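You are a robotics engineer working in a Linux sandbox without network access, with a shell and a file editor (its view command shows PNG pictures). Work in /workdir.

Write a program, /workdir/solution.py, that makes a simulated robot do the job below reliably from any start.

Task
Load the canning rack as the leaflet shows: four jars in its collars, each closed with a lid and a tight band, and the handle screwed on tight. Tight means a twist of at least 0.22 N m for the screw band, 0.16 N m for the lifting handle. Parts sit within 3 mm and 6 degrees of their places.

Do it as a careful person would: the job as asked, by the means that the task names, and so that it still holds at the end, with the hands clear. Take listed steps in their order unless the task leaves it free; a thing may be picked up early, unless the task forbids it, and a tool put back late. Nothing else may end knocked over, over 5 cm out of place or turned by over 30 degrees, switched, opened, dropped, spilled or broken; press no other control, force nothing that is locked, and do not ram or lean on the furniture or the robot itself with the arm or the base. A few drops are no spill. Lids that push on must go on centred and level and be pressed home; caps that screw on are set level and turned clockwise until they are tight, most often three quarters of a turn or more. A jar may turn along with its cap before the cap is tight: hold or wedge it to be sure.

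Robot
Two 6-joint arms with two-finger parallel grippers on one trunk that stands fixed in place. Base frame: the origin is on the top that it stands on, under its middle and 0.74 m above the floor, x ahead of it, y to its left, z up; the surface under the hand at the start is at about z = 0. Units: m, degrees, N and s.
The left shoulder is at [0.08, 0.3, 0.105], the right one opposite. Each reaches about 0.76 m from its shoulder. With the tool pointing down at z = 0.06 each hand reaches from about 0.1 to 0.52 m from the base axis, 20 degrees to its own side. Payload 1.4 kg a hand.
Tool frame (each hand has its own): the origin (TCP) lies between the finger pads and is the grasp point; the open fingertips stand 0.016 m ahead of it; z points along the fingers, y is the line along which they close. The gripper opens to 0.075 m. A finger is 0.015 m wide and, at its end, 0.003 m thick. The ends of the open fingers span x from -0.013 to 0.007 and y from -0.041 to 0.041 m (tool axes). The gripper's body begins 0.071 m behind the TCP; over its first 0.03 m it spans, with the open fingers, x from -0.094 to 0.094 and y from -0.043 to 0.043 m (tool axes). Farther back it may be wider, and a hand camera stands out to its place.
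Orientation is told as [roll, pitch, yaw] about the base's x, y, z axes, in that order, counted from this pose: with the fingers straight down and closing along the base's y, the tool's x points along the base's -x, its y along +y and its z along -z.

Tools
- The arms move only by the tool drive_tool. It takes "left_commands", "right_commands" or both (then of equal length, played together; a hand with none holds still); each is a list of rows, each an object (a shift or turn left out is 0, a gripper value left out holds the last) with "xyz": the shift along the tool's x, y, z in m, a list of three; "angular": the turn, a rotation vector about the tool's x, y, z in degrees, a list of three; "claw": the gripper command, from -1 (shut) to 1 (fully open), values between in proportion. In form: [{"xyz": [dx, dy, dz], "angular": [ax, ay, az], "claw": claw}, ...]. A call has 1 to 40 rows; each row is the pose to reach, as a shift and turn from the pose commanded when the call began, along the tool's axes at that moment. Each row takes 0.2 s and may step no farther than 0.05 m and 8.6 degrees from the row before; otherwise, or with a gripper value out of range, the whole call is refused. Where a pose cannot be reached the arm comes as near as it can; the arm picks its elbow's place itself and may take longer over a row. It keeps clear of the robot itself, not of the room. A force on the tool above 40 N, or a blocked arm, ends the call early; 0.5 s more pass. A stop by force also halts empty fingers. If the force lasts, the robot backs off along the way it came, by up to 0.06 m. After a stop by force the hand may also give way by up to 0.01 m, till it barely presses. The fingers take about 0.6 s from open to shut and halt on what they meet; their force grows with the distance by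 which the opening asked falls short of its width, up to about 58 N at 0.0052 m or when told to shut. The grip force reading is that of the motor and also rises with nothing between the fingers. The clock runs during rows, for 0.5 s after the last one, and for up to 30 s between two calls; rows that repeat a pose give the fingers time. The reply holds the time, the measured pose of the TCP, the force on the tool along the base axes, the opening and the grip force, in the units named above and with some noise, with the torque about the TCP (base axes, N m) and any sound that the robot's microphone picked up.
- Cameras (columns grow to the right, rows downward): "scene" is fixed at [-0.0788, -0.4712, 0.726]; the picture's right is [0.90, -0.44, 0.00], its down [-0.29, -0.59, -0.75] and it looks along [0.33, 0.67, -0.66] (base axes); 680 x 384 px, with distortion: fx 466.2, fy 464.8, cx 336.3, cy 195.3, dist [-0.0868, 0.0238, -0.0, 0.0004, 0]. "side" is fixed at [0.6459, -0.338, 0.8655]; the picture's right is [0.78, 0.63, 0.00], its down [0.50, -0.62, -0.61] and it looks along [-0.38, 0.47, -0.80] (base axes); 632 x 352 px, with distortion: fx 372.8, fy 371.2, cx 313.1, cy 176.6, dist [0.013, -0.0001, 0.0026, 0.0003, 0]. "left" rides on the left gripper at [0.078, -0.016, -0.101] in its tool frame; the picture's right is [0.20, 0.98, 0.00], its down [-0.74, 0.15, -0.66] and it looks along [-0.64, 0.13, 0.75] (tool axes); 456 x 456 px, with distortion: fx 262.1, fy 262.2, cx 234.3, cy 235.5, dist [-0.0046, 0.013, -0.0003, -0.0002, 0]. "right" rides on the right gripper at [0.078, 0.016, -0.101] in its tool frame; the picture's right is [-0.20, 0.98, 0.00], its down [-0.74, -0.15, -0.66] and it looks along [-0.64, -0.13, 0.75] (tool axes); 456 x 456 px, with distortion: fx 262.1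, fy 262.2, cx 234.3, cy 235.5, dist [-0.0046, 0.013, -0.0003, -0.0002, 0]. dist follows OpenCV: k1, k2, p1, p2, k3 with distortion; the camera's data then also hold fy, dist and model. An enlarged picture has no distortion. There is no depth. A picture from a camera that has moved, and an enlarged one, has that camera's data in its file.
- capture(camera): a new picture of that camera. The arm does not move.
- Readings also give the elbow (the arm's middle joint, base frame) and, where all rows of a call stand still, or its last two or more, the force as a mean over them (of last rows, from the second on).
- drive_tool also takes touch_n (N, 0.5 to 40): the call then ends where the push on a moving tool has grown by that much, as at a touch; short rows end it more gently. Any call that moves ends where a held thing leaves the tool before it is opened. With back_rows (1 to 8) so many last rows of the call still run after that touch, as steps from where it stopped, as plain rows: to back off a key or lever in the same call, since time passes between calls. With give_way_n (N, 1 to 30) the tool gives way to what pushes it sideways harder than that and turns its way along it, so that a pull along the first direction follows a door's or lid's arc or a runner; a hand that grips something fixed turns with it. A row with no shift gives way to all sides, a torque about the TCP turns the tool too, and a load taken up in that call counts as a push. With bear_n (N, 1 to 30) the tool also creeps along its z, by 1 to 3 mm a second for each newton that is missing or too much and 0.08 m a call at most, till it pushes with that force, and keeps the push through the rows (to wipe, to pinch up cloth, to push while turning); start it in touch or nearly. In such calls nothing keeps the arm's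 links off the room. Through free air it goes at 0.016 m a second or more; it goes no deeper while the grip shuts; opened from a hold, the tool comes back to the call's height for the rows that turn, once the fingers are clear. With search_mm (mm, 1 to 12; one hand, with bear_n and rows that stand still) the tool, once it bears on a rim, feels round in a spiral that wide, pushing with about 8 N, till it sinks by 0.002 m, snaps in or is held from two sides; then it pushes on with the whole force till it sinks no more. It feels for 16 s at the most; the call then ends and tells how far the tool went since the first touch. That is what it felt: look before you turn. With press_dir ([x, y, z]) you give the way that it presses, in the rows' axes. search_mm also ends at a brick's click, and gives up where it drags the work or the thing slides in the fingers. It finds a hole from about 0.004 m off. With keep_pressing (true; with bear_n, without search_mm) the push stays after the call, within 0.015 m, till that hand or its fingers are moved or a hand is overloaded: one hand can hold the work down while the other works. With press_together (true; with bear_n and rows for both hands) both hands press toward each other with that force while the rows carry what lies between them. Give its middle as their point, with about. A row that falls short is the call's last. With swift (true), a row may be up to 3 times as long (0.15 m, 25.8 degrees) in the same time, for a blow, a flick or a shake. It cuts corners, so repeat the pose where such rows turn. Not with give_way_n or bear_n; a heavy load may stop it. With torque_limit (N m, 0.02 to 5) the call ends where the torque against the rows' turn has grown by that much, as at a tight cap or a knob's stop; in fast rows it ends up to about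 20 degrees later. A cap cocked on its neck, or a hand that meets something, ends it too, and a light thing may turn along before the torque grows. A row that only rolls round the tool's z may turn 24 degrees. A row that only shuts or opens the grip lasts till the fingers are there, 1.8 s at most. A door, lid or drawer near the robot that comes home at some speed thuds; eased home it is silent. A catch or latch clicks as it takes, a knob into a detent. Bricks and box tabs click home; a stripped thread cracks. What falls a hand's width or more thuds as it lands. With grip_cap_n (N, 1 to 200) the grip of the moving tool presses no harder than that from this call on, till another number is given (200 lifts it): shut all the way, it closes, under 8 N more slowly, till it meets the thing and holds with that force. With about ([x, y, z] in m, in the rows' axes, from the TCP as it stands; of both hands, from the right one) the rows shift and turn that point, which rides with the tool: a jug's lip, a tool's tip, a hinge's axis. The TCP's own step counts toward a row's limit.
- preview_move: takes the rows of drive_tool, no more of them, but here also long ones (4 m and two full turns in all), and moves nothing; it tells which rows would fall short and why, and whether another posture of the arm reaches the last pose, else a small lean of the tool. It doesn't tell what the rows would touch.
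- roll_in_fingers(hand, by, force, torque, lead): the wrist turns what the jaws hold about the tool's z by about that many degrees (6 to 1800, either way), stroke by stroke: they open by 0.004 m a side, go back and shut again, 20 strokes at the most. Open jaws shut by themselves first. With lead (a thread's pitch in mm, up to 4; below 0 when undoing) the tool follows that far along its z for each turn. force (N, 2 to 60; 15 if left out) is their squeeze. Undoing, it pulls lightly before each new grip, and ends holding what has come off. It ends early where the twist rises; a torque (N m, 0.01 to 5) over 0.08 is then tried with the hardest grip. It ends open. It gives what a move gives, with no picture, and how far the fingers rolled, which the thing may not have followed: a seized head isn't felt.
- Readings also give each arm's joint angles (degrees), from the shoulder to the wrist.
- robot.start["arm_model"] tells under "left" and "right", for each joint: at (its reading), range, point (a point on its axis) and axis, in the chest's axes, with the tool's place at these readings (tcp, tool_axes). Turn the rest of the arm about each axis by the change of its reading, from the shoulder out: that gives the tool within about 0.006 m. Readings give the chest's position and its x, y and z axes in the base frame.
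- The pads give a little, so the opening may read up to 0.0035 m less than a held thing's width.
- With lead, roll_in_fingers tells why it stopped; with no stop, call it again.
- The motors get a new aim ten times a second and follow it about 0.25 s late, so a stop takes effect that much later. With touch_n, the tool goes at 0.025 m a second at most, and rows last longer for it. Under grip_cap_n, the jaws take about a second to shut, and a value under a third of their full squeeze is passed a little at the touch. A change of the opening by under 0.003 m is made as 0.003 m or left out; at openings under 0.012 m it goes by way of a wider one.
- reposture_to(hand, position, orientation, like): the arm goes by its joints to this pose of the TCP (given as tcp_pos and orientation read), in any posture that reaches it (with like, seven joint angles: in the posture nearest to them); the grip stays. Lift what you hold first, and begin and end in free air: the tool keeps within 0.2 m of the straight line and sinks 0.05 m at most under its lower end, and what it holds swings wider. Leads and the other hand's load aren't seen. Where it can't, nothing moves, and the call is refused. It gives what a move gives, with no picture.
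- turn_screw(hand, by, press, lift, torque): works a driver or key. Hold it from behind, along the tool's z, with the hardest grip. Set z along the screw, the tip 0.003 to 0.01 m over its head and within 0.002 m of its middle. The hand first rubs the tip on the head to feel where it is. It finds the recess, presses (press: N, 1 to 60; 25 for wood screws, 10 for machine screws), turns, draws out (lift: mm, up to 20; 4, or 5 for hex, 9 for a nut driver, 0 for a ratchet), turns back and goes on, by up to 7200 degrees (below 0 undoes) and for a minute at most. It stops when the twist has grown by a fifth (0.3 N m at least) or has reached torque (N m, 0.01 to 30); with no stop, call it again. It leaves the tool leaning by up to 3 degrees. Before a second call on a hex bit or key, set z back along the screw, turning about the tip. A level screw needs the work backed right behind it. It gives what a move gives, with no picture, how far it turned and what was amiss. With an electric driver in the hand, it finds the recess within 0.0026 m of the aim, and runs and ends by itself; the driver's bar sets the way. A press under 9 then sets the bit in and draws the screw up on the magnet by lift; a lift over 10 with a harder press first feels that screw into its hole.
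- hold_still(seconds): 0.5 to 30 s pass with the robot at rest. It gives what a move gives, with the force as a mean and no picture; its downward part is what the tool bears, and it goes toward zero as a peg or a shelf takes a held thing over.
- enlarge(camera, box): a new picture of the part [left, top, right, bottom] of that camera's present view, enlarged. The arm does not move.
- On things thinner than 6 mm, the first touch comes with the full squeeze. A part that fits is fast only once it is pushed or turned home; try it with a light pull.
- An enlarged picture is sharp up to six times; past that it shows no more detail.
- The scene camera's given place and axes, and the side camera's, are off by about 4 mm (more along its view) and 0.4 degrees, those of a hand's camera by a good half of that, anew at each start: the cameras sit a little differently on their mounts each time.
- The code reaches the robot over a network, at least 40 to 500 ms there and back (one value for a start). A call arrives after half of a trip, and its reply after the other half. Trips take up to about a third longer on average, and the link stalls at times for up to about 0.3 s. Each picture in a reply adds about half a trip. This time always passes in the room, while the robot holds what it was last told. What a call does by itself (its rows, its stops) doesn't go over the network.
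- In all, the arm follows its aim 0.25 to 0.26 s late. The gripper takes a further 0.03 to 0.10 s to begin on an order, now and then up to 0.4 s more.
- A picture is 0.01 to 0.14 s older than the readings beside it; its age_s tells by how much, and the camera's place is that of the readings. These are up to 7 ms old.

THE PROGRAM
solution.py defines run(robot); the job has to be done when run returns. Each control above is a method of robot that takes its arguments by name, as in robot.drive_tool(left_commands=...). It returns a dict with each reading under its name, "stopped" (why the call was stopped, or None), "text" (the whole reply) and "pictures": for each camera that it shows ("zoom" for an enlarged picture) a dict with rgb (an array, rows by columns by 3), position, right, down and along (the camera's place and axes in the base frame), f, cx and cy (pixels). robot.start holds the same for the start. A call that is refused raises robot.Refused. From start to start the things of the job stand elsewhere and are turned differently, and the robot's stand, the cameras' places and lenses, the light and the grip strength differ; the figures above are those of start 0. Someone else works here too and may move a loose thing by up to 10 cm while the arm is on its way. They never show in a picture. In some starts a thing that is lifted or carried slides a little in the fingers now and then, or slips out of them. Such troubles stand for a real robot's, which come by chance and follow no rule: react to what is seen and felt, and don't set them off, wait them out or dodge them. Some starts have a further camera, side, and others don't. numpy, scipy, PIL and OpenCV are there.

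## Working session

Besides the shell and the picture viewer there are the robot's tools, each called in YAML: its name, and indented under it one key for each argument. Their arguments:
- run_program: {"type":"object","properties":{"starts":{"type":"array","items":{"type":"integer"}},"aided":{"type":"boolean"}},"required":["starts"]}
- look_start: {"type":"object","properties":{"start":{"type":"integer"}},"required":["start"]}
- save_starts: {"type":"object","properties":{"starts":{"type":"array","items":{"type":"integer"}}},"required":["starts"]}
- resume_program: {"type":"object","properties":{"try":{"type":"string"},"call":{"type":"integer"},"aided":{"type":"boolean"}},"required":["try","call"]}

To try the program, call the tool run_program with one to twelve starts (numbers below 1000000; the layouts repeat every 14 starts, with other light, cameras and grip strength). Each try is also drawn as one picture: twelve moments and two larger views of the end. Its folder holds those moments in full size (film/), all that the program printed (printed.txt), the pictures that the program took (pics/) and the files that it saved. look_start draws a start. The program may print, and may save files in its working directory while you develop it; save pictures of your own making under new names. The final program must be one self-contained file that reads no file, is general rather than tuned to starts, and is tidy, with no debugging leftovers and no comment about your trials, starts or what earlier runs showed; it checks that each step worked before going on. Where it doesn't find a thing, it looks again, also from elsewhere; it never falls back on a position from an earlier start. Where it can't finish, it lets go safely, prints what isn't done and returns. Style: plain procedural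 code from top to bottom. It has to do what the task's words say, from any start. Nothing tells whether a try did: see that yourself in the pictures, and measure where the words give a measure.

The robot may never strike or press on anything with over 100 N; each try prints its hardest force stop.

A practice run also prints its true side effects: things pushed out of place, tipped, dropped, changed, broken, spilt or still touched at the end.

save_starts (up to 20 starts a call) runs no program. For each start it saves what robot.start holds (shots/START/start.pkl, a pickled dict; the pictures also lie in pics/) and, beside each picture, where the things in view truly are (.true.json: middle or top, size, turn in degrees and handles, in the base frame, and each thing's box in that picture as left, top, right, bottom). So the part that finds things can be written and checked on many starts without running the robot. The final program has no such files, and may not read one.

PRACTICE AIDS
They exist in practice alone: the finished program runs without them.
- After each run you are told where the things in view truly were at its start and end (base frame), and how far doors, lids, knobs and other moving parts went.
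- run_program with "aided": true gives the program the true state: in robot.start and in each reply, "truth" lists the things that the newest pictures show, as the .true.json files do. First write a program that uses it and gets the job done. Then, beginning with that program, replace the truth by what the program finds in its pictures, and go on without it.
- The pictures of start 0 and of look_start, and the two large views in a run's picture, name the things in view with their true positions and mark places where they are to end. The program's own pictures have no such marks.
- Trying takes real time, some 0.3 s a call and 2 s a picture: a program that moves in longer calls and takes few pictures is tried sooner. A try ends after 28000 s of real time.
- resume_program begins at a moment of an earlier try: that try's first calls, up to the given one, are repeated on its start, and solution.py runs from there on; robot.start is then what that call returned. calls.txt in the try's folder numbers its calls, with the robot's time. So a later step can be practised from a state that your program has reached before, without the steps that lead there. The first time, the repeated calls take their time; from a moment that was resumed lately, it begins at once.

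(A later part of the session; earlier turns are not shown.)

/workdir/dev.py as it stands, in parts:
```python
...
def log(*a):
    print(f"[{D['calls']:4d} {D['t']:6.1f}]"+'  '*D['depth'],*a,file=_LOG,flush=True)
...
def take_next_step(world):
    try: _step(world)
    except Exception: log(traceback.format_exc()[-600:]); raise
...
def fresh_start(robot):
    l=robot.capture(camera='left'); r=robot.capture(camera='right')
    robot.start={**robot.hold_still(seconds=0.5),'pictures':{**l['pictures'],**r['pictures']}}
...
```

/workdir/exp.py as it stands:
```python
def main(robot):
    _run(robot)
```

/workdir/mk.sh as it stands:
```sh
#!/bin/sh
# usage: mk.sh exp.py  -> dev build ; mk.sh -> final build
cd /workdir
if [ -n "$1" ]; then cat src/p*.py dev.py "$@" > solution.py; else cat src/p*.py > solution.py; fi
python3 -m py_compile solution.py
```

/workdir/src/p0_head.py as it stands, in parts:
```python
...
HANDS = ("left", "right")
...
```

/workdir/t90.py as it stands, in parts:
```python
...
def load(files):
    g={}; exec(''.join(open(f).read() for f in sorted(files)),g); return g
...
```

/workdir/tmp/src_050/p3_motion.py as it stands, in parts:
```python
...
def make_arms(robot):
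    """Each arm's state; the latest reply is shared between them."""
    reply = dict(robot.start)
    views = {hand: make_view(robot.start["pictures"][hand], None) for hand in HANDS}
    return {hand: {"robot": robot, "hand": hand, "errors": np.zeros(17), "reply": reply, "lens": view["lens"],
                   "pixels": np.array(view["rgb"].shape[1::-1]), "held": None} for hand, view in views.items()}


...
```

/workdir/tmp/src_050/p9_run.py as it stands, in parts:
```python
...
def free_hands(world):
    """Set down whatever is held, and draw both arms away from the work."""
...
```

```bash
cd /workdir && cat exp74c.py && cat dev.py && cat src/p9_run.py && ls; ls -d runs/* 2>/dev/null | tail -25
```

```text
def main(robot):
    world=restore(robot,'/workdir/runs/053_start74/ckpt/110.pkl'); world['failed']=[]
    world['arms']['left']['reply'].update(robot.hold_still(seconds=0.5))
    free_hands(world)
    world['parts']=[p for p in world['parts'] if p['kind']!='jar' or apart(p['place'],arm_base('left'))<0.11]
    for _ in range(4):
        take_next_step(world); log('load',world['load'])
        if world['load'].count('jar')>1: break


# ================================================================ DEV ONLY
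import pickle, time, os, traceback
np.set_printoptions(suppress=True,linewidth=250,precision=1)
_LOG=open('log.txt','a'); _ALL=open('all.txt','a'); D_ARMS={}
D={'calls':0,'truth':[],'T':None,'t':0,'depth':0,'n':0}
NAMES={'jar':'currant jelly jar','fallen jar':'currant jelly jar','lid':'sealing lid','band':'screw band','handle':'lifting handle','rack':'canning rack','upturned jar':'currant jelly jar','upturned lid':'sealing lid','upturned band':'screw band'}
def log(*a):
    print(f"[{D['calls']:4d} {D['t']:6.1f}]"+'  '*D['depth'],*a,file=_LOG,flush=True)
def mm(p): return np.round(np.asarray(p,float)*1000,1)
class Spy:
    def __init__(s,robot): s.r=robot; s.start=robot.start; s.Refused=robot.Refused
    def __getattr__(s,n):
        f=getattr(s.r,n)
        def g(**k):
            D['calls']+=1
            if D['t']>D.get('limit',3000): raise KeyboardInterrupt('too long')
            r=f(**k)
            if r.get('truth') and n in('capture','enlarge'): D['truth']=r['truth']
            if 'time_s' in r: D['t']=r['time_s']
            if r.get('stopped') and not ('touch_n' in k and 'changed by as much' in r['stopped']): log('   STOP',{a:b for a,b in k.items() if 'commands' not in a and a!='press_dir'},r['stopped'][:150])
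            if n=='drive_tool':
                for h in HANDS:
                    if h+'_commands' in k:
                        p=tcp_pose({**D_ARMS[h],'reply':r}) if h in D_ARMS else read_pose(r,h)
                        D.setdefault('mz',[]).append(r[h+'_moment'][2]); D['mz']=D['mz'][-9:]
                        head=r['text'].split('time_s')[0].replace('\n',' ')
                        print(f"[{D['calls']:4d} {D['t']:6.1f}]",h[0],len(k[h+'_commands']),mm(k[h+'_commands'][-1].get('xyz',[0,0,0])),'->',mm(p[0]),r[h+'_orientation'],'F',r[h+'_contact_force'],'M',r[h+'_moment'],'w',r[h+'_gripper_width'],{a:b for a,b in k.items() if 'commands' not in a and a!='press_dir'},head[:400],file=_ALL,flush=True)
            snd=[(a,b) for a,b in r.items() if 'sound' in a and b]
            if snd: log('   SOUND',snd)
            return r
        return g
def tnear(kind,p):
    c=[t for t in D['truth'] if t['name']==NAMES[kind]]
    if not c or D['T'] is None: return None
    for t in c: t['c']=D['T'][0]+D['T'][1]@np.array(t['centre'])
    return min(c,key=lambda t:np.linalg.norm(t['c']-p))
def centre_of(part):
    k=part['kind']; return part['place']+part['axis']*(LENGTH.get(k) or HEIGHT.get(k,0))/2
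def desc(part):
    if part is None: return 'None'
    part={**part,'kind':{'knob':'handle','socket':'handle'}.get(part['kind'],part['kind'])}
    c=centre_of(part); t=tnear(part['kind'],c) if part['kind'] in NAMES else None
    s=f"{part['kind']}@{mm(part['place'])} sc {part.get('score',0):.2f}"
    if part['axis'][2]<0.9999: s+=f" ax {np.round(part['axis'],3).tolist()}"
    if part['kind']=='stud':
        t=tnear('rack',c); return s+(f" err {mm(c-t['c'])[:2]}" if t else '')
    if t: s+=f" err {mm(c-t['c'])} tilt {t['tilt']} yaw {t['yaw']}"
    return s
def pdesc(arm,pose):
    return f"{arm['hand'][0]} {mm(pose[0])} q {np.round(np.degrees(joints_for(arm,pose)))} lean {np.degrees(np.arccos(np.clip(-pose[1][2,2],-1,1))):.0f}"
def status(arm,tag=''):
    log(tag,pdesc(arm,tcp_pose(arm)),'F',reading(arm,'contact_force'),'M',reading(arm,'moment'),'w',reading(arm,'gripper_width'),'g',reading(arm,'grasp_force'))
def keep(name,view,**kw):
    os.makedirs('views',exist_ok=True); D['n']+=1
    v={k:x for k,x in view.items() if k not in('edges','mask')}; v['rgb']=v['rgb'].astype(np.uint8); v.update(kw); v['truth']=D['truth']; v['T']=D['T']
    pickle.dump(v,open(f"views/{D['calls']:04d}_{name}.pkl",'wb'))
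def checkpoint(world):
    w={k:v for k,v in world.items() if k not in('arms','views')}; w['views']=[]
    w['arms']={h:{k:v for k,v in a.items() if k!='robot'} for h,a in world['arms'].items()}
    for k in('to_tall','to_low'): w[k]=w[k].astype(np.float32)
    os.makedirs('ckpt',exist_ok=True); pickle.dump((w,dict(D)),open(f"ckpt/{D['calls']}.pkl",'wb')); log('CKPT',D['calls'],world['load'])
def restore(robot,f):
    w,d=pickle.load(open(f,'rb')); D.update(d); D['depth']=0
    for a in w['arms'].values(): a['robot']=robot
    D_ARMS.update(w['arms']); w.setdefault('lost',set()); w.setdefault('searches',0)
    return w
def wrap_fn(name,before=None,after=None):
    if name not in globals(): return
    f=globals()[name]
    def g(*a,**k):
        if before: before(*a,**k)
        D['depth']+=1; t0=time.process_time()
        try: r=f(*a,**k)
        finally: D['depth']-=1
        D['cpu']=time.process_time()-t0
        if after: after(r,*a,**k)
        return r
    globals()[name]=g
def after_cal(r,world):
    rk=world['rack']; log('calibrated',r,mm(rk[0]),np.degrees(np.arctan2(rk[1][1,0],rk[1][0,0])))
    t=[t for t in D['truth'] if t['name']==NAMES['rack']]
    if t and r:
        t=t[0]; R=turn(UP*wrap(4*(np.arctan2(rk[1][1,0],rk[1][0,0])-np.radians(t['yaw'])))/4)
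        R=np.eye(3) if np.abs(R[1,0])<0.012 else R
        D['T']=(rk[0]-R@at_height(t['centre'],0),R); log('frame',mm(D['T'][0]),np.degrees(R[1,0]))
def after_bear(r,world):
    for p in sorted(world['parts'],key=lambda p:p['kind']): log('  part',p['kind'],mm(p['place']),round(p['merit'],2))
wrap_fn('make_arms',None,lambda r,*a:D_ARMS.update(r))
wrap_fn('calibrate',None,after_cal)
wrap_fn('fit_errors',None,lambda r,s,k,*t:log('fit',list(s),mm(r[1][0]),round(r[2],2),[mm(e[8:14]).tolist() for e in r[0].values()] if len(s)==2 else ''))
wrap_fn('feel_bench',None,lambda r,w,a:log('feel_bench',a['hand'],r and mm(tip_height(true_pose(a['hand'],a['errors'],r),OPENING))))
wrap_fn('get_bearings',None,after_bear)
wrap_fn('next_errand',lambda w,*a:checkpoint(w),lambda r,*a:log('errand',r[0]['kind'],mm(r[0]['place']),pdesc(r[1],r[2]),'slot',r[3],f"cpu {D['cpu']:.1f}"))
wrap_fn('pick_up',None,lambda r,w,arm,*a:status(arm,f'pick_up {r}'))
wrap_fn('put_in_slot',None,lambda r,w,arm,*a:log('put_in_slot',r))
wrap_fn('stand_up',lambda w,j:(checkpoint(w),log('stand_up',desc(j))))
wrap_fn('centre_lid',lambda w,l,s:log('centre_lid',mm(l['place']-s)),lambda r,*a:status(r,'centred'))
def before_follow(arm,corners,stride=0.04,*a,**k):
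    if arm['held'] and stride==0.03 and 'W' in D_ARMS:
        rk=D_ARMS['W']['rack']; log('carry',[np.round((forward(arm['hand'],q)[0]-rk[0])@rk[1]*1000)[:2].tolist() for q in [joints_now(arm)]+list(corners)])
wrap_fn('follow',before_follow)
wrap_fn('go_to',lambda w,*a:D_ARMS.update(W=w))
wrap_fn('set_aside',lambda *a:log('set_aside'))
wrap_fn('let_slip',lambda w,arm:status(arm,'let_slip'))
wrap_fn('find_rack_again',lambda *a:log('find_rack_again'),lambda r,w,a:log('rack',mm(w['rack'][0])))
wrap_fn('track_rack',None,lambda r,w,v:log('track_rack',mm(w['rack'][0]),(lambda t:mm(w['rack'][0]-t['c'])[:2] if t else '')(tnear('rack',w['rack'][0]))))
wrap_fn('track_stud',None,lambda r,w,v:(log('track_stud',r,mm(w['rack'][0]),(lambda t:mm(w['rack'][0]-t['c'])[:2] if t else '')(tnear('rack',w['rack'][0]))),keep('stud',v,rack=w['rack'])))
wrap_fn('sits_on_stud',None,lambda r,*a:log('sits_on_stud',r,[(t['centre'],t['tilt']) for t in D['truth'] if 'lifting' in t['name'] or 'rack' in t['name']]))
wrap_fn('sits_in_slot',None,lambda r,*a:log('sits',r))
wrap_fn('measure_held',lambda arm:log('held',mm(arm['held']['place'])),lambda r,arm:log('held',mm(arm['held']['place'])))
wrap_fn('lower',lambda arm,pose,*c:log('lower to',pdesc(arm,pose)),lambda r,arm,*a:status(arm,f'left {r*1000:.1f}'))
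wrap_fn('settle',None,lambda r,arm,*a,**k:r>0.0012 and log('settle left',mm(r)))
wrap_fn('screw_band',lambda w,*a:checkpoint(w))
wrap_fn('turner_for',None,lambda r,*a:log('turner',r[0]['hand'],np.degrees(r[1:])))
wrap_fn('turn_about',None,lambda r,arm,*a,**k:status(arm,'turned'))
wrap_fn('wedge_and_turn',lambda *a:D.update(mz=[]),lambda r,arm,*a:status(arm,f'wedge {r} {D["mz"][2:6]}'))
wrap_fn('feel_home',None,lambda r,arm,*a:(status(arm,f'feel_home {r*1000:.1f}'),log(arm['reply']['text'][:400].replace('\n',' | ')) if D.get('text') else 0))
wrap_fn('mount_handle',lambda w:checkpoint(w))
wrap_fn('shaft_grip',None,lambda r,w,arm,h:log('shaft_grip',round(r[0],2),pdesc(arm,r[1]) if r[1] else None))
wrap_fn('meeting',None,lambda r,w,g,t:log('meeting',r and (pdesc(g,r[0]),pdesc(t,r[1])),f"cpu {D['cpu']:.1f}"))
wrap_fn('hand_over',None,lambda r,w,g,t:(status(t,f'hand_over {r}'),checkpoint(w)))
wrap_fn('put_on_stud',None,lambda r,w,a,*x:status(a,f'put_on_stud {r}'))
wrap_fn('screw_down',None,lambda r,a,*x:log('screwed down'))
_step=take_next_step
def take_next_step(world):
    try: _step(world)
    except Exception: log(traceback.format_exc()[-600:]); raise
wrap_fn('loose_parts',lambda w,k,c:any(p['kind'].endswith(k) for p in w['parts']) or log('SEARCH',k))
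def after_fit(r,view,part,*a,**k):
    if view['lens'][0,0]>290: log('fit',desc(r),'moved',mm(r['place']-part['place'])); keep('fit',view,guess=part,part=r)
wrap_fn('fit_part',None,after_fit)
wrap_fn('note_parts',None,lambda r,w,v:keep('note',v,parts=[dict(p) for p in w['parts']]) if D.get('notes') else None)
_run=run
def run(robot):
    try: main(Spy(robot))
    except (Exception,KeyboardInterrupt) as e:
        log(traceback.format_exc()[-1500:]); print('EXC',repr(e))
    log('END')
def fresh_start(robot):
    l=robot.capture(camera='left'); r=robot.capture(camera='right')
    robot.start={**robot.hold_still(seconds=0.5),'pictures':{**l['pictures'],**r['pictures']}}
wrap_fn('guard_allows',None,lambda r,arm,pose,k,s:r and log('guard',r,s,pdesc(arm,pose)))


# ---------------------------------------------------------------- the job

def make_world(robot):
    nothing = np.zeros(MAP_GRID.shape[:2])
    return {"arms": make_arms(robot), "rack": None, "calibrated": False, "views": [], "chroma": {}, "parts": [],
            "bare": nothing > 0, "to_tall": nothing, "to_low": nothing, "to_pot": nothing, "walls": (-1, 1),
            "failed": [], "load": ["collar"] * 4, "handle_on": False, "tight": set(), "lost": set(), "searches": 0}


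def left_to_do(world):
    """What is not done yet, in the leaflet's order."""
    jars = world["load"].count("collar")
    lids = jars + world["load"].count("jar")
    bands = len({0, 1, 2, 3} - world["tight"])
    return ["jar"] * jars + ["lid"] * lids + ["band"] * bands + ["handle"] * ("handle" not in world["tight"])


def take_next_step(world):
    kind = left_to_do(world)[0]
    loose = [slot for slot, top in enumerate(world["load"]) if top == "band" and slot not in world["tight"]]
    if not world["calibrated"]:
        get_bearings(world)
    elif loose:
        screw_band(world, loose[0])
    elif kind == "handle":
        mount_handle(world)
    else:
        fill_slot(world, kind)


def free_hands(world):
    """Set down whatever is held, and draw both arms away from the work."""
    for arm in world["arms"].values():
        if arm["held"]:
            set_aside(world, arm, arm)
    for arm in world["arms"].values():
        park(world, arm)


def work(world, troubles):
    """Take step after step. Returns why the job cannot be finished, or None when it is done."""
    failures = 0
    for _ in range(60):
        try:
            if failures:
                free_hands(world)
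            take_next_step(world)
            failures = 0
        except troubles as trouble:
            failures += 1
            if failures == 3:
                return str(trouble)
            print(f"Trying again, as {trouble}.")
        if not left_to_do(world):
            return None
    return "too many attempts failed"


def run(robot):
    world = make_world(robot)
    troubles = (RuntimeError, ValueError, cv2.error, robot.Refused)
    reason = work(world, troubles)
    if reason:
        print(f"Not finished, as {reason}. Still to be fitted: {', '.join(left_to_do(world))}.")
    else:
        print("The rack is loaded: four jars with lids and tight bands, and the handle is tight.")
    try:
        free_hands(world)
    except troubles as trouble:
        print(f"The hands could not be drawn clear, as {trouble}.")
__pycache__
dev.py
e1.py
e2.py
e3.py
e4.py
e5.py
e6.py
ed.py
exp.py
exp2.py
exp74.py
exp74b.py
exp74c.py
exp_full.py
exp_handle.py
fits.py
layouts.pkl
lib.py
mk.sh
mock.py
mont.py
off.py
old
pics
runs
shots
show.py
solution.py
src
start0
t34.py
t35.py
t36.py
t37.py
t38.py
t39.py
t40.py
t41.py
t42.py
t43.py
t44.py
t45.py
t46.py
t50.py
t51.py
t52.py
t53.py
t54.py
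t55.py
t56.py
t60.py
t61.py
t62.py
t70.py
t71.py
t72.py
t73.py
t74.py
t75.py
t76.py
t77.py
t78.py
t79.py
t80.py
t81.py
t82.py
t83.py
t84.py
t85.py
t86.py
t87.py
t88.py
t89.py
t90.py
t91.py
t92.py
t93.py
t94.py
t95.py
t96.py
t97.py
tidy1.py
tmp
w1.py
w2.py
w3.py
w4.py
w5.py
w6.py
w7.py
runs/048_start63
runs/048_start64
runs/049_start47
runs/049_start62
runs/050_start65
runs/050_start66
runs/050_start67
runs/050_start68
runs/050_start69
runs/050_start70
runs/050_start71
runs/050_start72
runs/050_start73
runs/050_start74
runs/050_start75
runs/050_start76
runs/051_start74
runs/052_start74
runs/053_start74
runs/054_start74
runs/055_start74
runs/056_start74
runs/057_start74
runs/058_start74
runs/059_start74
```

```bash
cd /workdir && cat src/p7_carry.py
```

```text
# ---------------------------------------------------------------- choosing grips

LEANS = np.radians([0, 10, -10, 20, 28, 36])
STEEP_LEANS = np.radians([43, -28, -36, -44])  # for getting a part out of a tight corner
ROLLS = np.radians(np.arange(-112, 113, 16))
CRAMPED, COSTLY = 5, 12
DETOUR = {"jar": 2, "lid": 6, "band": 1.5, "handle": 3}  # the cost of setting a part down to grip it anew
# How high over its seat a part may be let go; how far aside and how high it may be seen afterwards.
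DROP = {"jar": 0.012, "lid": 0.01, "band": 0.005}
PLAY = {"jar": (0.006, 0.004), "lid": (0.007, 0.006), "band": (0.008, 0.004)}
UNDER = {"jar": "collar", "lid": "jar", "band": "lid"}


def tip_height(pose, opening):
    """The height of the lowest corner of the fingertips."""
    tips = np.concatenate([(FINGER_CORNERS[:4] + [0, opening / 2, 0]) * [1, side, 1] for side in (-1, 1)])
    return pose[0][2] + (tips @ pose[1][2]).min()


def grip_pose(part, axes):
    """The pose with these axes in which a part is gripped, drawn back as far as what lies under it demands."""
    grip = GRIPS[part["kind"]]
    position = part["place"] + part["axis"] * grip["height"] - axes[:, 2] * grip["ahead"]
    floor = part.get("floor", part["place"][2] if part["place"][2] < 0.005 else 0)
    if part["kind"] == "handle":  # the fingers' slanted edges need room on the shaft
        position += part["axis"] * 0.009 * np.sign(part["axis"] @ axes[:, 0])
    return position + axes[:, 2] * max(floor - tip_height((position, axes), grip["opening"]), 0) / axes[2, 2], axes


def held_by(pose, part, grip=None):
    """The part in the frame of a tool at this pose, whose axes are kept as those that hold it level."""
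    return {**moved_part(invert(pose), part), "level": pose[1], "grip": grip or part["kind"]}


def way_up(arm, pose, kind):
    """The highest pose straight above this one that the arm reaches, and the pose to hover at."""
    height = max(HOVER[kind], pose[0][2] + 0.04)
    above = [(at_height(pose[0], z), pose[1]) for z in np.linspace(height, pose[0][2] + 0.035, 7)]
    back = 0.5 * (height - pose[0][2]) * pose[1][:, 2] * [1, 1, 0] / pose[1][2, 2]
    hover = at_height(pose[0] + back, height), pose[1]
    if not reaches(arm, hover):  # at that height the wrist cannot keep the fingers slanting far toward the arm's base
        outward = turn(UP * bearing(arm["hand"], pose[0])[0])[:, 0]
        tip = max(-np.arcsin(pose[1][:, 2] @ outward) - np.radians(10), 0)
        hover = hover[0], turn(tip * np.cross(outward, UP)) @ pose[1]
    return next((each for each in above if reaches(arm, each, 0.04)), None), within_reach(arm, hover)


def pose_cost(world, arm, obstacles, pose, held):
    """How crowded and how strained the way down to a pose is, with open fingers and with the part in them."""
    room = joint_room(joints_for(arm, pose))
    above, hover = way_up(arm, pose, held["kind"]) if room > 0.05 else (None, None)
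    if above is None:
        return np.inf
    opening = GRIPS[held["kind"]]["opening"]
    balls = tool_balls(arm, opening, held)
    way = joint_path([joints_for(arm, each) for each in (pose, above, hover)], np.radians(12))
    costs = [crowding(world, obstacles, arm_balls(arm, q, balls)) for q in way[1:]]
    costs.append(crowding(world, obstacles, arm_balls(arm, way[0], hand_balls(arm["hand"], opening))))
    failures = sum(np.linalg.norm(pose[0] - other[0]) < 0.02 and np.linalg.norm(turn_between(pose[1], other[1])) < 0.5
                   for other in world["failed"])
    strain = max(1 - room / 0.2, 0) + 0.1 * abs(way[0][5]) + 5 * apart(above[0], hover[0])
    return max(costs) + strain + 2 * failures ** 2


def best_pose(world, arm, held, middle):
    """The least cost of having the held part level with its middle at a point, and the pose for that."""
    obstacles = obstacles_for(world, arm, middle, parked=True)
    yaw = bearing(arm["hand"], middle)[0] - np.arctan2(-held["level"][0, 1], held["level"][1, 1])
    rolled = [turn(UP * (yaw + roll)) @ held["level"] for roll in ROLLS]
    poses = [(middle - axes @ middle_of(held), axes) for axes in rolled]
    return min(((pose_cost(world, arm, obstacles, pose, held), pose) for pose in poses), key=lambda choice: choice[0])


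def grip_choices(world, part):
    """For each arm and lean: the arm, the cost of holding an upright part where it is, and the pose."""
    return [(arm, *best_pose(world, arm, held_by(grip_pose(part, tool_axes(0, lean)), part), part["place"]))
            for arm in world["arms"].values() for lean in LEANS]


def guard_allows(arm, pose, kind, spare):
    """Whether the robot, which keeps clear of itself, lets the hand come down to a pose with that much to spare."""
    hand = arm["hand"]
    beyond = pose[0] + spare * unit(arm_base(hand) - pose[0]), pose[1]
    rows = [row_to(read_pose(arm["reply"], hand), forward(hand, joints_for(arm, each)))
            for each in (*way_up(arm, pose, kind)[::-1], beyond)]
    return f"{hand} hand would fall short" not in arm["robot"].preview_move(**{hand + "_commands": rows})


def steep_grip(world, part, limit):
    """The arm and pose for gripping a part in a tight corner at a cost under the limit, or None.

    The hand has to clear all other things; how near it may come to the robot itself is left to the robot's guard.
    """
    choices = []
    for arm in world["arms"].values():
        posts, other = obstacles_for(world, arm, part["place"], parked=True)
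        for lean, roll in product(STEEP_LEANS, np.radians(np.arange(-112, 113, 8))):
            pose = grip_pose(part, tool_axes(bearing(arm["hand"], part["place"])[0] + roll, lean))
            cost = pose_cost(world, arm, (posts, other), pose, held_by(pose, part))
            balls = arm_balls(arm, joints_for(arm, pose), tool_balls(arm, OPENING))
            to_others = min(gaps(world, (posts[len(OWN_POSTS):], other), balls)[:3])
            if cost < limit and to_others > 0 and lowest_point(balls) > -0.003:
                choices.append((cost, arm, pose))
    for spare, (_, arm, pose) in product((0.004, 0, -0.004), sorted(choices, key=lambda choice: choice[0])):
        park(world, other_arm(world, arm))
        if guard_allows(arm, pose, part["kind"], spare):
            return arm, pose
    return None


def next_errand(world, kind, parts, slots):
    """The part to fetch next, the arm and pose to grip it with, and its slot; no slot means: bring it nearer."""
    sources = [grip_choices(world, part) for part in parts]
    targets = [grip_choices(world, upright(kind, slot_foot(world, slot, kind))) for slot in slots]
    leaning = np.tile((LEANS / np.radians(20)) ** 2 + 0.3 * (LEANS != 0), 2)
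    errands = {}
    for i, source in enumerate(sources):
        lifting = leaning + [cost for _, cost, _ in source]
        for j, target in enumerate(targets):
            direct = lifting + leaning + [cost for _, cost, _ in target]
            detour = lifting.min() + min(leaning + [cost for _, cost, _ in target]) + DETOUR[kind]
            best = direct.argmin() if direct.min() <= detour else lifting.argmin()
            errands[i, j] = (min(direct.min(), detour, 1000), lifting[best] - leaning[best], leaning[best],
                             (parts[i], source[best][0], source[best][2], slots[j] if direct.min() <= detour else None))
    pairs = zip(*linear_sum_assignment([[errands[i, j][0] for j in range(len(slots))] for i in range(len(parts))]))
    _, lifting, _, errand = min((errands[pair] for pair in pairs), key=lambda each: each[1] - 0.5 * each[2])
    steep = lifting > CRAMPED and steep_grip(world, errand[0], min(lifting - 2, 2 * COSTLY))
    if steep:
        return errand[0], *steep, None
    if lifting > COSTLY:
        forget(world, errand[0])
        raise RuntimeError(f"no {kind} can be gripped without knocking something")
    return errand


def free_spot(world, arms, kind):
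    """The roomiest place on the bench that these arms reach well."""
    room = np.minimum.reduce([world["to_low"], world["to_tall"] - 0.05, world["to_pot"] - 0.07])
    for x, y, radius, top in obstacles_for(world, arms[0])[0]:
        room = np.minimum(room, np.hypot(MAP_GRID[..., 0] - x, MAP_GRID[..., 1] - y) - radius - min(top, 0.1) / 3)
    room = np.minimum(room, 0.09 if kind == "handle" else 0.065)
    for arm in arms:
        distance = np.linalg.norm(MAP_GRID - arm_base(arm["hand"]), axis=2)
        room -= np.maximum(0.12 - MAP_GRID[..., 0], 0)
        room -= 0.4 * np.maximum(distance - 0.41, 0) + 0.02 * np.abs(distance - 0.3) + (distance > 0.5)
    return MAP_GRID[np.unravel_index(room.argmax(), room.shape)]


# ---------------------------------------------------------------- picking up and setting down

def raised(pose, by):
    return pose[0] + UP * by, pose[1]


def holds(arm, grip=None):
    """Whether the fingers stand as far apart as the held part is wide."""
    return abs(reading(arm, "gripper_width") - GRIPS[grip or arm["held"]["grip"]]["width"]) < 0.0045


def rise(arm, kind):
    """Go straight up and on to the hovering height. Returns why it stopped, or None."""
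    now = tcp_pose(arm)
    above, hover = way_up(arm, now, kind)
    steps = [] if above is None else [(position, now[1]) for position in np.linspace(now[0], above[0], 4)[1:]]
    return follow(arm, [joints_for(arm, pose) for pose in steps + [hover]], 0.018)


def look_round(world, arm):
    view = look(arm)
    note_bench(world, view)
    note_parts(world, view)
    draw_map(world)
    return view


def recount_slots(world, arm, kind):
    """Look over the whole rack for parts of this kind that have come to sit in open slots."""
    view = find_rack_again(world, arm)
    for slot in open_slots(world, kind):
        seen = fit_resting(view, upright(kind, set_down_place(world, slot, kind)))
        if seen["score"] > LEAST_SCORE[kind] and has_colour(view, colours_in(world, view), kind, seen["place"]):
            world["load"][slot] = kind


def let_slip(world, arm):
    """The part has left the fingers: open them and see where it went."""
    kind, arm["held"] = arm["held"]["kind"].split()[-1], None
    print(f"A {kind} slipped from the fingers.")
    world["lost"].add(kind)
    set_fingers(arm, OPENING)
    here = at_height(tcp_pose(arm)[0], 0)
    travel(world, arm, within_reach(arm, looking_pose(arm, here, 0.17, np.radians(15))))
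    look_round(world, arm)
    if kind in UNDER and over_rack(world, here, 0.05):
        recount_slots(world, arm, kind)


def seen_again(world, arm, part):
    """A loose part as a new look from here has it, or None if it is no longer in its place."""
    forget(world, part)
    view = look_round(world, arm)
    seen = next((other for other in world["parts"] if clashes(part, other)), None) or fit_resting(view, part)
    same = seen["kind"] in (part["kind"], TURNED.get(part["kind"])) and apart(seen["place"], part["place"]) < 0.012
    return seen if same and seen["score"] > 0.28 else None


def pose_and_clearance(part, axes):
    """The pose that grips a part, and how far above that the fingertips are clear of the part."""
    pose = grip_pose(part, axes)
    top = part["place"][2] + HEIGHT.get(part["kind"], 0.012)
    return pose, top + 0.011 - tip_height(pose, GRIPS[part["kind"]]["opening"])


def close_on(arm, part, axes, fell):
    """Go down from above to a part, correcting the pose by a close look, and grip it. Returns whether it is held."""
    kind, grip = part["kind"], GRIPS[part["kind"]]
    pose, clear = pose_and_clearance(part, axes)
    above, hover = way_up(arm, pose, kind)
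    if slide(arm, above or hover, claw=claw_for(grip["opening"])) or slide(arm, raised(pose, clear)):
        return False
    view = look_at(arm, middle_of(part) + UP * 0.7 * HEIGHT.get(kind, 0.012), 0.07 if kind == "handle" else 0.045)
    seen = fit_closely(view, part, fell)
    pose, clear = pose_and_clearance(seen, turn(UP * np.cross(part["axis"], seen["axis"])[2]) @ axes)
    to_bench = tip_height(pose, grip["opening"]) < 0.0045
    if seen["score"] < max(0.25 * in_sight(view, seen), 0.17) or settle(arm, raised(pose, clear)) > 0.005:
        return False
    left = creep(arm, pose, -UP, 0.003 * to_bench)
    if left < 0.005:
        settle(arm, raised(pose, (left + 0.0005) * to_bench), 0.0012, 2)
        set_fingers(arm, 0, grip_cap_n=grip["force"])
        if holds(arm, kind):
            arm["held"] = held_by(pose, seen)
        else:
            set_fingers(arm, grip["opening"])
    return arm["held"] is not None


def pick_up(world, arm, part, pose):
    """Grip a loose part and lift it. Returns whether it is in the hand."""
    kind, held, planned = part["kind"], held_by(pose, part), part["axis"]
    travel(world, arm, way_up(arm, pose, kind)[1], OPENING)
    if not over_rack(world, part["place"]):
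        part = seen_again(world, arm, part)
    world["failed"].append(pose)
    if part is None or pose_cost(world, arm, obstacles_for(world, arm, middle_of(part)), pose, held) > 2 * COSTLY:
        return False
    axes = turn(UP * np.cross(planned, part["axis"])[2]) @ pose[1]
    gripped = close_on(arm, part, axes, kind.split()[-1] in world["lost"])
    forget(world, part)
    rise(arm, kind)
    if not gripped:
        look_round(world, arm)
    elif holds(arm):
        world["failed"].pop()
    else:
        let_slip(world, arm)
    return arm["held"] is not None


def measure_held(arm):
    """See where exactly the held part sits in the fingers. Returns whether it is still held level."""
    pose = tcp_pose(arm)
    part = moved_part(pose, arm["held"])
    if part["kind"] == "handle":
        view = {**look_at(arm, middle_of(part), 0.055), "held": None}
        knob = fit_knob(view, part, pose[1].T[:2])
        seen = fit_socket(view, knob if knob["score"] > 0.12 else part, pose[1].T[:2])
    else:
        view = {**look_at(arm, part["place"] + 0.6 * UP * HEIGHT[part["kind"]], 0.045), "held": None}
        seen = fit_held(view, part, pose[1][:, 1])
    if seen["score"] > 0.25:
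        arm["held"] = moved_part(invert(pose), seen)
    tilt = np.cross(arm["held"]["level"] @ arm["held"]["axis"], UP)
    if part["kind"] == "handle" or np.linalg.norm(tilt) < np.radians(3):
        return True
    arm["held"]["level"] = turn(tilt) @ arm["held"]["level"]
    return False


def lower(arm, pose, clear, close=0.005):
    """Come to rest that far above a pose, then go down till it touches. Returns the height left."""
    if slide(arm, raised(pose, clear), 0.015) or settle(arm, raised(pose, clear), 0.0005) > 0.005:
        return np.inf
    return creep(arm, pose, -UP, 0.003, close)


def feel_home(arm, pose):
    """Feel round for the opening with a held part that rests on a rim. Returns the height left."""
    drive(arm, [{}] * 3, bear_n=4, search_mm=4, press_dir=(-UP @ tcp_pose(arm)[1]).tolist())
    drive(arm, [{}] * 8, give_way_n=1)
    return tcp_pose(arm)[0][2] - pose[0][2]


def let_go(arm):
    """Open the fingers and go up. Returns the part as it was left."""
    part = moved_part(tcp_pose(arm), arm["held"])
    arm["held"] = None
    set_fingers(arm, min(GRIPS[part["grip"]]["width"] + 0.016, OPENING))
    rise(arm, part["kind"])
    return part


def set_aside(world, arm, taker):
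    """Set the held part down on a free spot of the bench where the arm taker reaches it."""
    held = arm["held"]
    slope = (held["level"] @ held["axis"])[2]
    height = slope * LENGTH.get(held["kind"], 0) / 2 + RADIUS.get(held["kind"], 0.009) * np.sqrt(max(1 - slope ** 2, 0))
    cost, pose = best_pose(world, arm, held, at_height(free_spot(world, [arm, taker], held["kind"]), height))
    if cost > COSTLY:
        cost, pose = best_pose(world, arm, held, at_height(free_spot(world, [arm], held["kind"]), height))
    above, hover = way_up(arm, pose, held["kind"])
    if travel(world, arm, hover):
        return let_slip(world, arm)
    if (slide(arm, above or hover) or lower(arm, pose, 0.02, 0.012) > 0.02) and holds(arm):
        world["failed"].append(pose)
        rise(arm, held["kind"])
        raise RuntimeError(f"the {held['kind']} could not be set down")
    if not holds(arm):
        return let_slip(world, arm)
    part = let_go(arm)
    part = part if part["kind"] == "handle" else upright(part["kind"], at_height(part["place"], 0))
    world["parts"].append({**part, "merit": 0})
    look_round(world, arm)


def open_slots(world, kind):
    return [slot for slot, top in enumerate(world["load"]) if top == UNDER[kind]]


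def set_down_place(world, slot, kind):
    return slot_foot(world, slot, kind) + UP * THREAD_TRAVEL * (kind == "band")


def look_into_slot(world, arm, slot, hover):
    """What is topmost in the slot, seen from beside it so that the held part hides none of it; or None."""
    sides = [within_reach(arm, (hover[0] + side * 0.06 * hover[1][:, 1] - 0.012 * hover[1][:, 0] * [1, 1, 0], hover[1]))
             for side in (-1, 1)]
    obstacles, balls = obstacles_for(world, arm, parked=True), tool_balls(arm)
    pose = min(sides, key=lambda side: crowding(world, obstacles, arm_balls(arm, joints_for(arm, side), balls))
               - 4 * apart(side[0], world["rack"][0]) - 30 * abs((side[0] - hover[0]) @ hover[1][:, 1]))
    if travel(world, arm, pose):
        return None
    track_rack(world, look(arm))
    top = upright(world["load"][slot], slot_foot(world, slot, world["load"][slot]))
    view = look_at(arm, top["place"] + UP * HEIGHT[top["kind"]], 0.045)
    seen = fit_resting(view, top)
    return seen if seen["score"] > np.clip(0.4 * in_sight(view, top), 0.15, 0.28) else None


def put_in_slot(world, arm, slot):
    """Put the held part into its place in the rack. Returns whether it is seen to sit there."""
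    kind, under = arm["held"]["kind"], world["load"][slot]
    seat = set_down_place(world, slot, kind)[2]
    for _ in range(5):
        cost, pose = best_pose(world, arm, arm["held"], set_down_place(world, slot, kind))
        if cost > COSTLY or not holds(arm) or world["load"][slot] != under:
            break
        above, hover = way_up(arm, pose, kind)
        below = look_into_slot(world, arm, slot, hover)
        if not holds(arm):
            break
        if below is None:
            world["failed"].append(pose)
            recount_slots(world, arm, kind)
            continue
        if slide(arm, hover) or not measure_held(arm):
            continue
        pose = at_height(below["place"], seat) - pose[1] @ arm["held"]["place"], pose[1]
        slide(arm, above)
        left = lower(arm, pose, SEAT[under] + HEIGHT[under] + 0.008 - seat, DROP[kind])
        if kind != "lid" and DROP[kind] <= left < 0.025 and holds(arm):
            left = feel_home(arm, pose)
        if left < DROP[kind] and holds(arm):
            let_go(arm)
            return sits_in_slot(world, arm, slot, upright(kind, at_height(below["place"], seat)))
        world["failed"].append(pose)
        rise(arm, kind)
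    if holds(arm):
        set_aside(world, arm, nearer_arm(world, world["rack"][0]))
    else:
        let_slip(world, arm)
    return False


def sits_in_slot(world, arm, slot, part):
    """Check a part that was just let go. One that sits askew is listed as loose, to be taken again."""
    kind = part["kind"]
    view = look_at(arm, part["place"] + UP * HEIGHT[kind], 0.06)
    places = level_grid(part["place"], 0.015, 0.001).reshape(-1, 3)
    seen = fit_part(view, upright(kind, places[outline_score(view, kind, places, UP, 4).argmax()]), depth=kind != "jar")
    if seen["score"] < 0.25 or not has_colour(view, colours_in(world, view), kind, seen["place"]):
        look_round(world, arm)
        recount_slots(world, arm, kind)
    elif apart(seen["place"], part["place"]) > PLAY[kind][0] or seen["place"][2] > part["place"][2] + PLAY[kind][1]:
        world["parts"].append({**seen, "merit": 2, "floor": (SEAT["jar"] + HEIGHT["jar"] + 0.001) * (kind != "jar")})
    else:
        world["load"][slot] = kind
    return world["load"][slot] == kind


def nearer_arm(world, point):
    return min(world["arms"].values(), key=lambda arm: bearing(arm["hand"], point)[1])


def stand_up(world, jar):
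    """Grip a fallen jar with the fingers slanting toward its foot, and set it down on that foot."""
    arm = nearer_arm(world, jar["place"])
    lean = np.radians(np.clip(140 * (bearing(arm["hand"], jar["place"])[1] - 0.37), 0, 35))
    travel(world, arm, within_reach(arm, looking_pose(arm, middle_of(jar), 0.14, lean)), OPENING)
    forget(world, jar)
    look_round(world, arm)
    choices = []
    for jar, arm, slant in product([part for part in world["parts"] if part["kind"] == "fallen jar"],
                                   world["arms"].values(), (46, 38, 30, 24, -14, -22, -30, -38)):
        toward = -np.sign(slant) * jar["axis"]
        pose = grip_pose(jar, tool_axes(np.arctan2(toward[1], toward[0]), np.radians(slant)))
        lean = np.clip(slant - 90 * np.sign(slant), -42, 52)
        cost = pose_cost(world, arm, obstacles_for(world, arm, middle_of(jar), True), pose, held_by(pose, jar))
        choices.append((cost + (90 - abs(slant - lean)) / 8, jar, arm, pose, lean))
    if choices:
        cost, jar, arm, pose, lean = min(choices, key=lambda choice: choice[0])
        if cost > COSTLY:
            raise RuntimeError("a fallen jar is out of reach")
        if pick_up(world, arm, jar, pose):
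            arm["held"].update(kind="jar", level=tool_axes(0, np.radians(lean)))
            set_aside(world, arm, nearer_arm(world, world["rack"][0]))


def fill_slot(world, kind):
    """Fetch one part of this kind and put it into the rack, or at least nearer to it."""
    slots = open_slots(world, kind)
    parts = loose_parts(world, kind, len(slots))
    if not parts:
        raise RuntimeError(f"no further {kind} was found")
    fallen = [part for part in parts if part["kind"] == "fallen jar"]
    if fallen:
        return stand_up(world, fallen[0])
    part, arm, pose, slot = next_errand(world, kind, parts, slots)
    if not pick_up(world, arm, part, pose):
        return
    if arm["held"]["kind"] != kind:
        turn_over(world, arm)
    elif slot is None:
        set_aside(world, arm, nearer_arm(world, world["rack"][0]))
    else:
        put_in_slot(world, arm, slot)
```

```bash
cd /workdir && cat exp74.py; cat exp74b.py; sed -n 295,325p runs/050_start66/calls.txt | cut -c1-170; cat runs/050_start66/printed.txt; python3 - <<'E'
import pickle,numpy as np
w=pickle.load(open('tmp/w66c.pkl','rb'))
print(type(w)); 
if isinstance(w,tuple): w=w[0]
print(w.keys()); print({h:list(a.keys()) for h,a in w['arms'].items()}); print(w['load'],w['rack'],w['lost'],w['calibrated']); print([(p['kind'],np.round(p['place'],3)) for p in w['parts']])
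E
cat src/p3_motion.py | sed -n 1,60p
```

```text
_sf=set_fingers
def set_fingers(arm,opening,**k):
    _sf(arm,opening,**k)
    if opening==0: arm['robot'].capture(camera='scene'); look(arm)
def main(robot):
    fresh_start(robot); world=make_world(robot); get_bearings(world)
    recount_slots(world,world['arms']['left'],'jar'); log('load',world['load'])
    world['parts']=[p for p in world['parts'] if p['kind']!='jar' or apart(p['place'],arm_base('left'))<0.11]
    for _ in range(3):
        take_next_step(world); log('load',world['load'])
        if world['load'].count('jar')>1: break
def main(robot):
    world=restore(robot,'/workdir/runs/053_start74/ckpt/110.pkl'); arm=world['arms']['left']; world['failed']=[]
    arm['reply'].update(robot.hold_still(seconds=0.5)); free_hands(world)
    for place in ([0.135,0.3305,0],[0.131,0.335,0]):
      jar=upright('jar',np.array(place)); obs=obstacles_for(world,arm,jar['place'],parked=True); log(place)
      for lean in (-28,-36,-44,-52):
        line=[]
        for roll in (-24,-16,-8,0,8,16,24,32):
            pose=grip_pose(jar,tool_axes(bearing('left',jar['place'])[0]+np.radians(roll),np.radians(lean)))
            c=pose_cost(world,arm,obs,pose,held_by(pose,jar))
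            if not np.isfinite(c): line.append(f'{roll}: inf'); continue
            beyond = pose[0] + 0.004 * unit(arm_base('left') - pose[0]), pose[1]
            rows=[row_to(read_pose(arm['reply'],'left'),forward('left',joints_for(arm,e))) for e in (*way_up(arm,pose,'jar')[::-1],pose,beyond)]
            t=robot.preview_move(left_commands=rows)['text']
            line.append(f"{roll}: {c:.0f} {'OK' if 'every row' in t else t.split('short: ')[1].split(' (')[0].replace('row ','r').replace(', ','')}")
        log(lean,' | '.join(line))
295 561.4 s drive_tool
296 562.9 s drive_tool
297 563.3 s capture
298 566.7 s drive_tool
299 567.0 s capture
300 570.1 s drive_tool
301 570.6 s capture
302 573.7 s drive_tool
303 574.0 s capture
304 577.3 s drive_tool
305 577.6 s capture
306 582.2 s drive_tool
307 589.9 s drive_tool
308 590.3 s capture
309 592.6 s drive_tool
310 594.5 s drive_tool
311 594.9 s enlarge
312 596.4 s drive_tool
313 598.4 s drive_tool
314 603.4 s drive_tool
315 605.1 s drive_tool
316 607.5 s drive_tool
317 607.8 s capture
318 617.1 s drive_tool
319 619.3 s drive_tool
320 619.6 s capture
321 622.5 s drive_tool
322 622.9 s capture
323 625.9 s drive_tool
324 626.2 s capture
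325 629.4 s drive_tool
A lid slipped from the fingers.
Trying again, as no lid can be gripped without knocking something.
Trying again, as no lid can be gripped without knocking something.
Not finished, as no lid can be gripped without knocking something. Still to be fitted: lid, band, band, band, band, handle.
<class 'dict'>
dict_keys(['arms', 'rack', 'calibrated', 'views', 'chroma', 'parts', 'bare', 'to_tall', 'to_low', 'to_pot', 'walls', 'failed', 'load', 'handle_on', 'tight', 'lost', 'searches'])
{'left': ['robot', 'hand', 'errors', 'reply', 'held'], 'right': ['robot', 'hand', 'errors', 'reply', 'held']}
['lid', 'lid', 'lid', 'jar'] (array([ 0.25037627, -0.20736527,  0.        ]), array([[ 0.90285107, -0.42995343,  0.        ],
       [ 0.42995343,  0.90285107,  0.        ],
       [ 0.        ,  0.        ,  1.        ]])) {'lid'} True
[('band', array([ 0.438, -0.308,  0.   ])), ('band', array([ 0.081, -0.12 ,  0.   ])), ('band', array([ 0.139, -0.554,  0.   ])), ('band', array([ 0.525, -0.588,  0.   ])), ('handle', array([ 0.236, -0.739,  0.009])), ('upturned lid', array([ 0.516, -0.175,  0.   ]))]

# ---------------------------------------------------------------- moving and looking

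def make_arms(robot):
    """Each arm's state; the latest reply is shared between them."""
    reply = dict(robot.start)
    views = {hand: make_view(robot.start["pictures"][hand], None) for hand in HANDS}
    return {hand: {"robot": robot, "hand": hand, "errors": np.zeros(17), "reply": reply, "lens": view["lens"],
                   "pixels": np.array(view["rgb"].shape[1::-1]), "held": None} for hand, view in views.items()}


def reading(arm, name):
    return arm["reply"][arm["hand"] + "_" + name]


def tcp_pose(arm):
    return true_pose(arm["hand"], arm["errors"], read_pose(arm["reply"], arm["hand"]))


def joints_now(arm):
    return inverse(arm["hand"], read_pose(arm["reply"], arm["hand"]))


def reaches(arm, pose, room=0.02):
    return joint_room(joints_for(arm, pose)) > room


def within_reach(arm, pose):
    """The pose, shifted toward the middle of the arm's range by as much as it needs."""
    direction, distance = bearing(arm["hand"], pose[0])
    step = 0.005 * np.sign(0.28 - distance) * np.array([np.cos(direction), np.sin(direction), 0])
    shifted = [(pose[0] + count * step, pose[1]) for count in range(int(abs(0.28 - distance) / 0.005) + 1)]
    return next((each for each in shifted if reaches(arm, each, 0.05)), shifted[-1])


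def drive(arm, rows, **options):
    arm["reply"].update(arm["robot"].drive_tool(**{arm["hand"] + "_commands": rows}, **options))
    return arm["reply"]["stopped"]


def row_to(start, pose):
    """The drive_tool row that leads from one pose to another."""
    return {"xyz": ((pose[0] - start[0]) @ start[1]).tolist(),
            "angular": np.degrees(turn_between(start[1], pose[1]) @ start[1]).tolist()}


def joint_path(corners, step=np.radians(2)):
    path = [corners[0]]
    for a, b in zip(corners, corners[1:]):
        path.extend(np.linspace(a, b, int(np.abs(b - a).max() / step) + 2)[1:])


def follow(arm, corners, stride=0.04, claw=None, **options):
    """Move through these joint angles, easing in and out. Returns why it stopped, or None."""
    path = joint_path([joints_now(arm)] + list(corners))
    poses = [forward(arm["hand"], q) for q in path]
    steps = [max(np.linalg.norm(b[0] - a[0]) / stride, np.linalg.norm(turn_between(a[1], b[1])) / np.radians(7.8))
             for a, b in zip(poses, poses[1:])]
    progress = np.r_[0, np.cumsum(steps)]
```

```bash
cd /workdir && cat > exp66.py <<'E'
def main(robot):
    fresh_start(robot); arms=make_arms(robot)
    world=pickle.load(open('/workdir/tmp/w66c.pkl','rb'))
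    for h in HANDS: arms[h]['errors']=world['arms'][h]['errors']
    world['arms']=arms; D_ARMS.update(arms); world['failed']=[]
    for _ in range(4):
        take_next_step(world); log('load',world['load'])
        if 'jar' not in world['load']: break
    free_hands(world)
E
./mk.sh exp66.py
```

```text
(no output)
```

resume_program:
  try: "050_start66"
  call: 305

```text
start 66: the program ran to its end; ended at 690 s after 63 calls; force stops 0; side effects: none; picture: runs/060_start66/film.png
truly, at the start (base frame, m): canning rack middle [0.246, -0.21, 0.012], turned -154.0 degrees; currant jelly jar middle [0.448, -0.111, 0.032], turned -121.0 degrees; sealing lid middle [0.323, 0.091, 0.026], turned -112.0 degrees; currant jelly jar middle [0.167, 0.043, 0.032], turned 127.0 degrees; currant jelly jar middle [0.308, -0.469, 0.032], turned 15.0 degrees; sealing lid middle [0.294, -0.571, 0.026], turned -95.0 degrees; currant jelly jar middle [0.205, -0.776, 0.032], turned 83.0 degrees; sealing lid middle [0.286, -0.654, 0.026], turned -95.0 degrees; lifting handle middle [0.283, -0.756, 0.012], turned -111.0 degrees; screw band middle [0.076, -0.121, 0.007], turned -116.0 degrees; screw band middle [0.433, -0.312, 0.007], turned -27.0 degrees; screw band middle [0.131, -0.555, 0.007], turned 111.0 degrees; screw band middle [0.521, -0.59, 0.007], turned 15.0 degrees; handle stand middle [0.44, -0.465, 0.011], turned -90.0 degrees; stoneware crock middle [0.585, 0.2, 0.076], turned -90.0 degrees; canning leaflet middle [0.639, -0.295, 0.133], turned -90.0 degrees
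truly, at the end (base frame, m): canning rack middle [0.246, -0.21, 0.012], turned -154.0 degrees; currant jelly jar middle [0.224, -0.271, 0.036], turned 143.0 degrees; sealing lid middle [0.575, -0.171, 0.002], turned 164.0 degrees; currant jelly jar middle [0.184, -0.188, 0.036], turned -3.0 degrees; sealing lid middle [0.184, -0.188, 0.068], turned 157.0 degrees; currant jelly jar middle [0.267, -0.149, 0.036], turned 91.0 degrees; sealing lid middle [0.267, -0.149, 0.068], turned -12.0 degrees; currant jelly jar middle [0.307, -0.231, 0.036], turned -110.0 degrees; sealing lid middle [0.306, -0.23, 0.068], turned -136.0 degrees; lifting handle middle [0.283, -0.756, 0.012], turned -111.0 degrees; screw band middle [0.076, -0.121, 0.007], turned -116.0 degrees; screw band middle [0.433, -0.312, 0.007], turned -27.0 degrees; screw band middle [0.131, -0.555, 0.007], turned 111.0 degrees; screw band middle [0.521, -0.59, 0.007], turned 15.0 degrees; lid stand middle [0.307, 0.052, 0.012], turned -112.0 degrees; lid stand middle [0.29, -0.612, 0.012], turned -95.0 degrees
```

```bash
cd /workdir; cat runs/060_start66/log.txt | cut -c1-220; cat runs/060_start66/printed.txt; ls runs/060_start66/pics | head -40
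```

```text
[   3  580.2] CKPT 3 ['lid', 'lid', 'lid', 'jar']
[   5  584.1]   guard True 0.004 r [ 502.9 -175.    16.5] q [ 19.  23. 111.   8.  15.  16.] lean 43
[   5  584.1] errand upturned lid [ 516.4 -175.2    0. ] r [ 502.9 -175.    16.5] q [ 19.  23. 111.   8.  15.  16.] lean 43 slot None cpu 1.7
[  10  593.5]   fit upturned lid@[ 515.8 -170.5    0. ] sc 0.45 moved [-0.8  2.2  0. ]
[  10  593.5]   fit upturned lid@[ 518.4 -171.4   -1.2] sc 0.47 moved [ 1.8  1.2 -1.2]
[  10  593.5]   fit lid@[ 512.8 -169.5    0. ] sc 0.38 moved [-3.9  3.1  0. ]
[  10  593.5]   fit lid@[ 514.2 -170.    -0.5] sc 0.39 moved [-2.4  2.7 -0.5]
[  19  610.5] pick_up False r [ 457.  -171.8  116.8] q [ 22.   7. 106.  29.  17.  18.] lean 43 F [1.5, 0.2, 1.6] M [-0.03, 0.06, 0.04] w 0.0666 g 0.0
[  19  610.5] load ['lid', 'lid', 'lid', 'jar']
[  19  610.5] CKPT 19 ['lid', 'lid', 'lid', 'jar']
[  20  610.5]   guard True 0.004 r [ 519.5 -170.4   16.5] q [ 19.  26. 106.  10.  15.  16.] lean 43
[  20  610.5] errand upturned lid [ 533.  -170.5    0. ] r [ 519.5 -170.4   16.5] q [ 19.  26. 106.  10.  15.  16.] lean 43 slot None cpu 1.5
[  25  619.8]   fit upturned lid@[ 533.8 -171.5    0. ] sc 0.42 moved [0.1 0.8 0. ]
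[  25  619.8]   fit upturned lid@[ 530.5 -170.4    1.4] sc 0.46 moved [-3.2  1.9  1.4]
[  25  619.8]   fit lid@[ 530.7 -170.6    0. ] sc 0.37 moved [-3.   1.7  0. ]
[  25  619.8]   fit lid@[ 536.3 -172.5   -2.3] sc 0.47 moved [ 2.6 -0.3 -2.3]
[  35  635.6] pick_up False r [ 475.4 -173.3  117.6] q [ 21.  11. 102.  30.  16.  17.] lean 43 F [2.0, 1.2, 1.3] M [-0.05, 0.05, 0.01] w 0.0656 g 0.1
[  35  635.6] load ['lid', 'lid', 'lid', 'jar']
[  35  635.6] CKPT 35 ['lid', 'lid', 'lid', 'jar']
[  36  635.6]   guard True 0.004 r [ 532.6 -172.2   16.5] q [ 18.  29. 102.  11.  15.  16.] lean 43
[  36  635.6] errand upturned lid [ 546.1 -172.5    0. ] r [ 532.6 -172.2   16.5] q [ 18.  29. 102.  11.  15.  16.] lean 43 slot None cpu 1.4
[  41  644.6]   fit upturned lid@[ 543.3 -174.     0. ] sc 0.42 moved [-2.5 -1.3  0. ]
[  41  644.6]   fit upturned lid@[ 548.7 -174.3   -1.2] sc 0.46 moved [ 2.9 -1.5 -1.2]
[  41  644.6]   fit lid@[ 542.6 -174.6    0. ] sc 0.39 moved [-3.1 -1.9  0. ]
[  41  644.6]   fit lid@[ 548.4 -174.2   -2.4] sc 0.50 moved [ 2.6 -1.5 -2.4]
[  50  661.7] pick_up False r [ 486.2 -172.7  117. ] q [ 20.  13. 100.  29.  16.  17.] lean 43 F [3.4, 1.0, 1.1] M [-0.01, -0.01, 0.0] w 0.0666 g 0.0
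[  50  661.7] load ['lid', 'lid', 'lid', 'jar']
[  50  661.7] CKPT 50 ['lid', 'lid', 'lid', 'jar']
[  51  661.7]   guard True 0.004 r [ 546.8 -167.3   16.5] q [18. 31. 97. 13. 15. 16.] lean 43
[  51  661.7] errand upturned lid [ 560.3 -167.5    0. ] r [ 546.8 -167.3   16.5] q [18. 31. 97. 13. 15. 16.] lean 43 slot None cpu 1.5
[  56  670.8]   fit upturned lid@[ 559.  -167.8    0. ] sc 0.42 moved [ 0.9 -0.2  0. ]
[  56  670.8]   fit upturned lid@[ 561.9 -168.7   -1.2] sc 0.45 moved [ 3.7 -1.1 -1.2]
[  56  670.8]   fit lid@[ 555.7 -166.6    0. ] sc 0.36 moved [-2.4  1.   0. ]
[  56  670.8]   fit lid@[ 561.5 -168.6   -2.4] sc 0.46 moved [ 3.4 -1.  -2.4]
[  62  684.4] pick_up False r [ 501.2 -166.2  114.6] q [20. 17. 95. 31. 16. 17.] lean 43 F [3.1, -0.3, 0.8] M [-0.01, 0.04, 0.03] w 0.0662 g 0.0
[  62  684.4] load ['lid', 'lid', 'lid', 'jar']
[  63  690.2] END
352_left.json
352_left.png
353_left.json
353_left.png
354_right.json
354_right.png
359_right.json
359_right.png
363_zoom.json
363_zoom.png
372_right.json
372_right.png
375_right.json
375_right.png
378_zoom.json
378_zoom.png
389_right.json
389_right.png
392_right.json
392_right.png
395_zoom.json
395_zoom.png
405_right.json
405_right.png
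408_right.json
408_right.png
411_zoom.json
411_zoom.png
417_right.json
417_right.png
```

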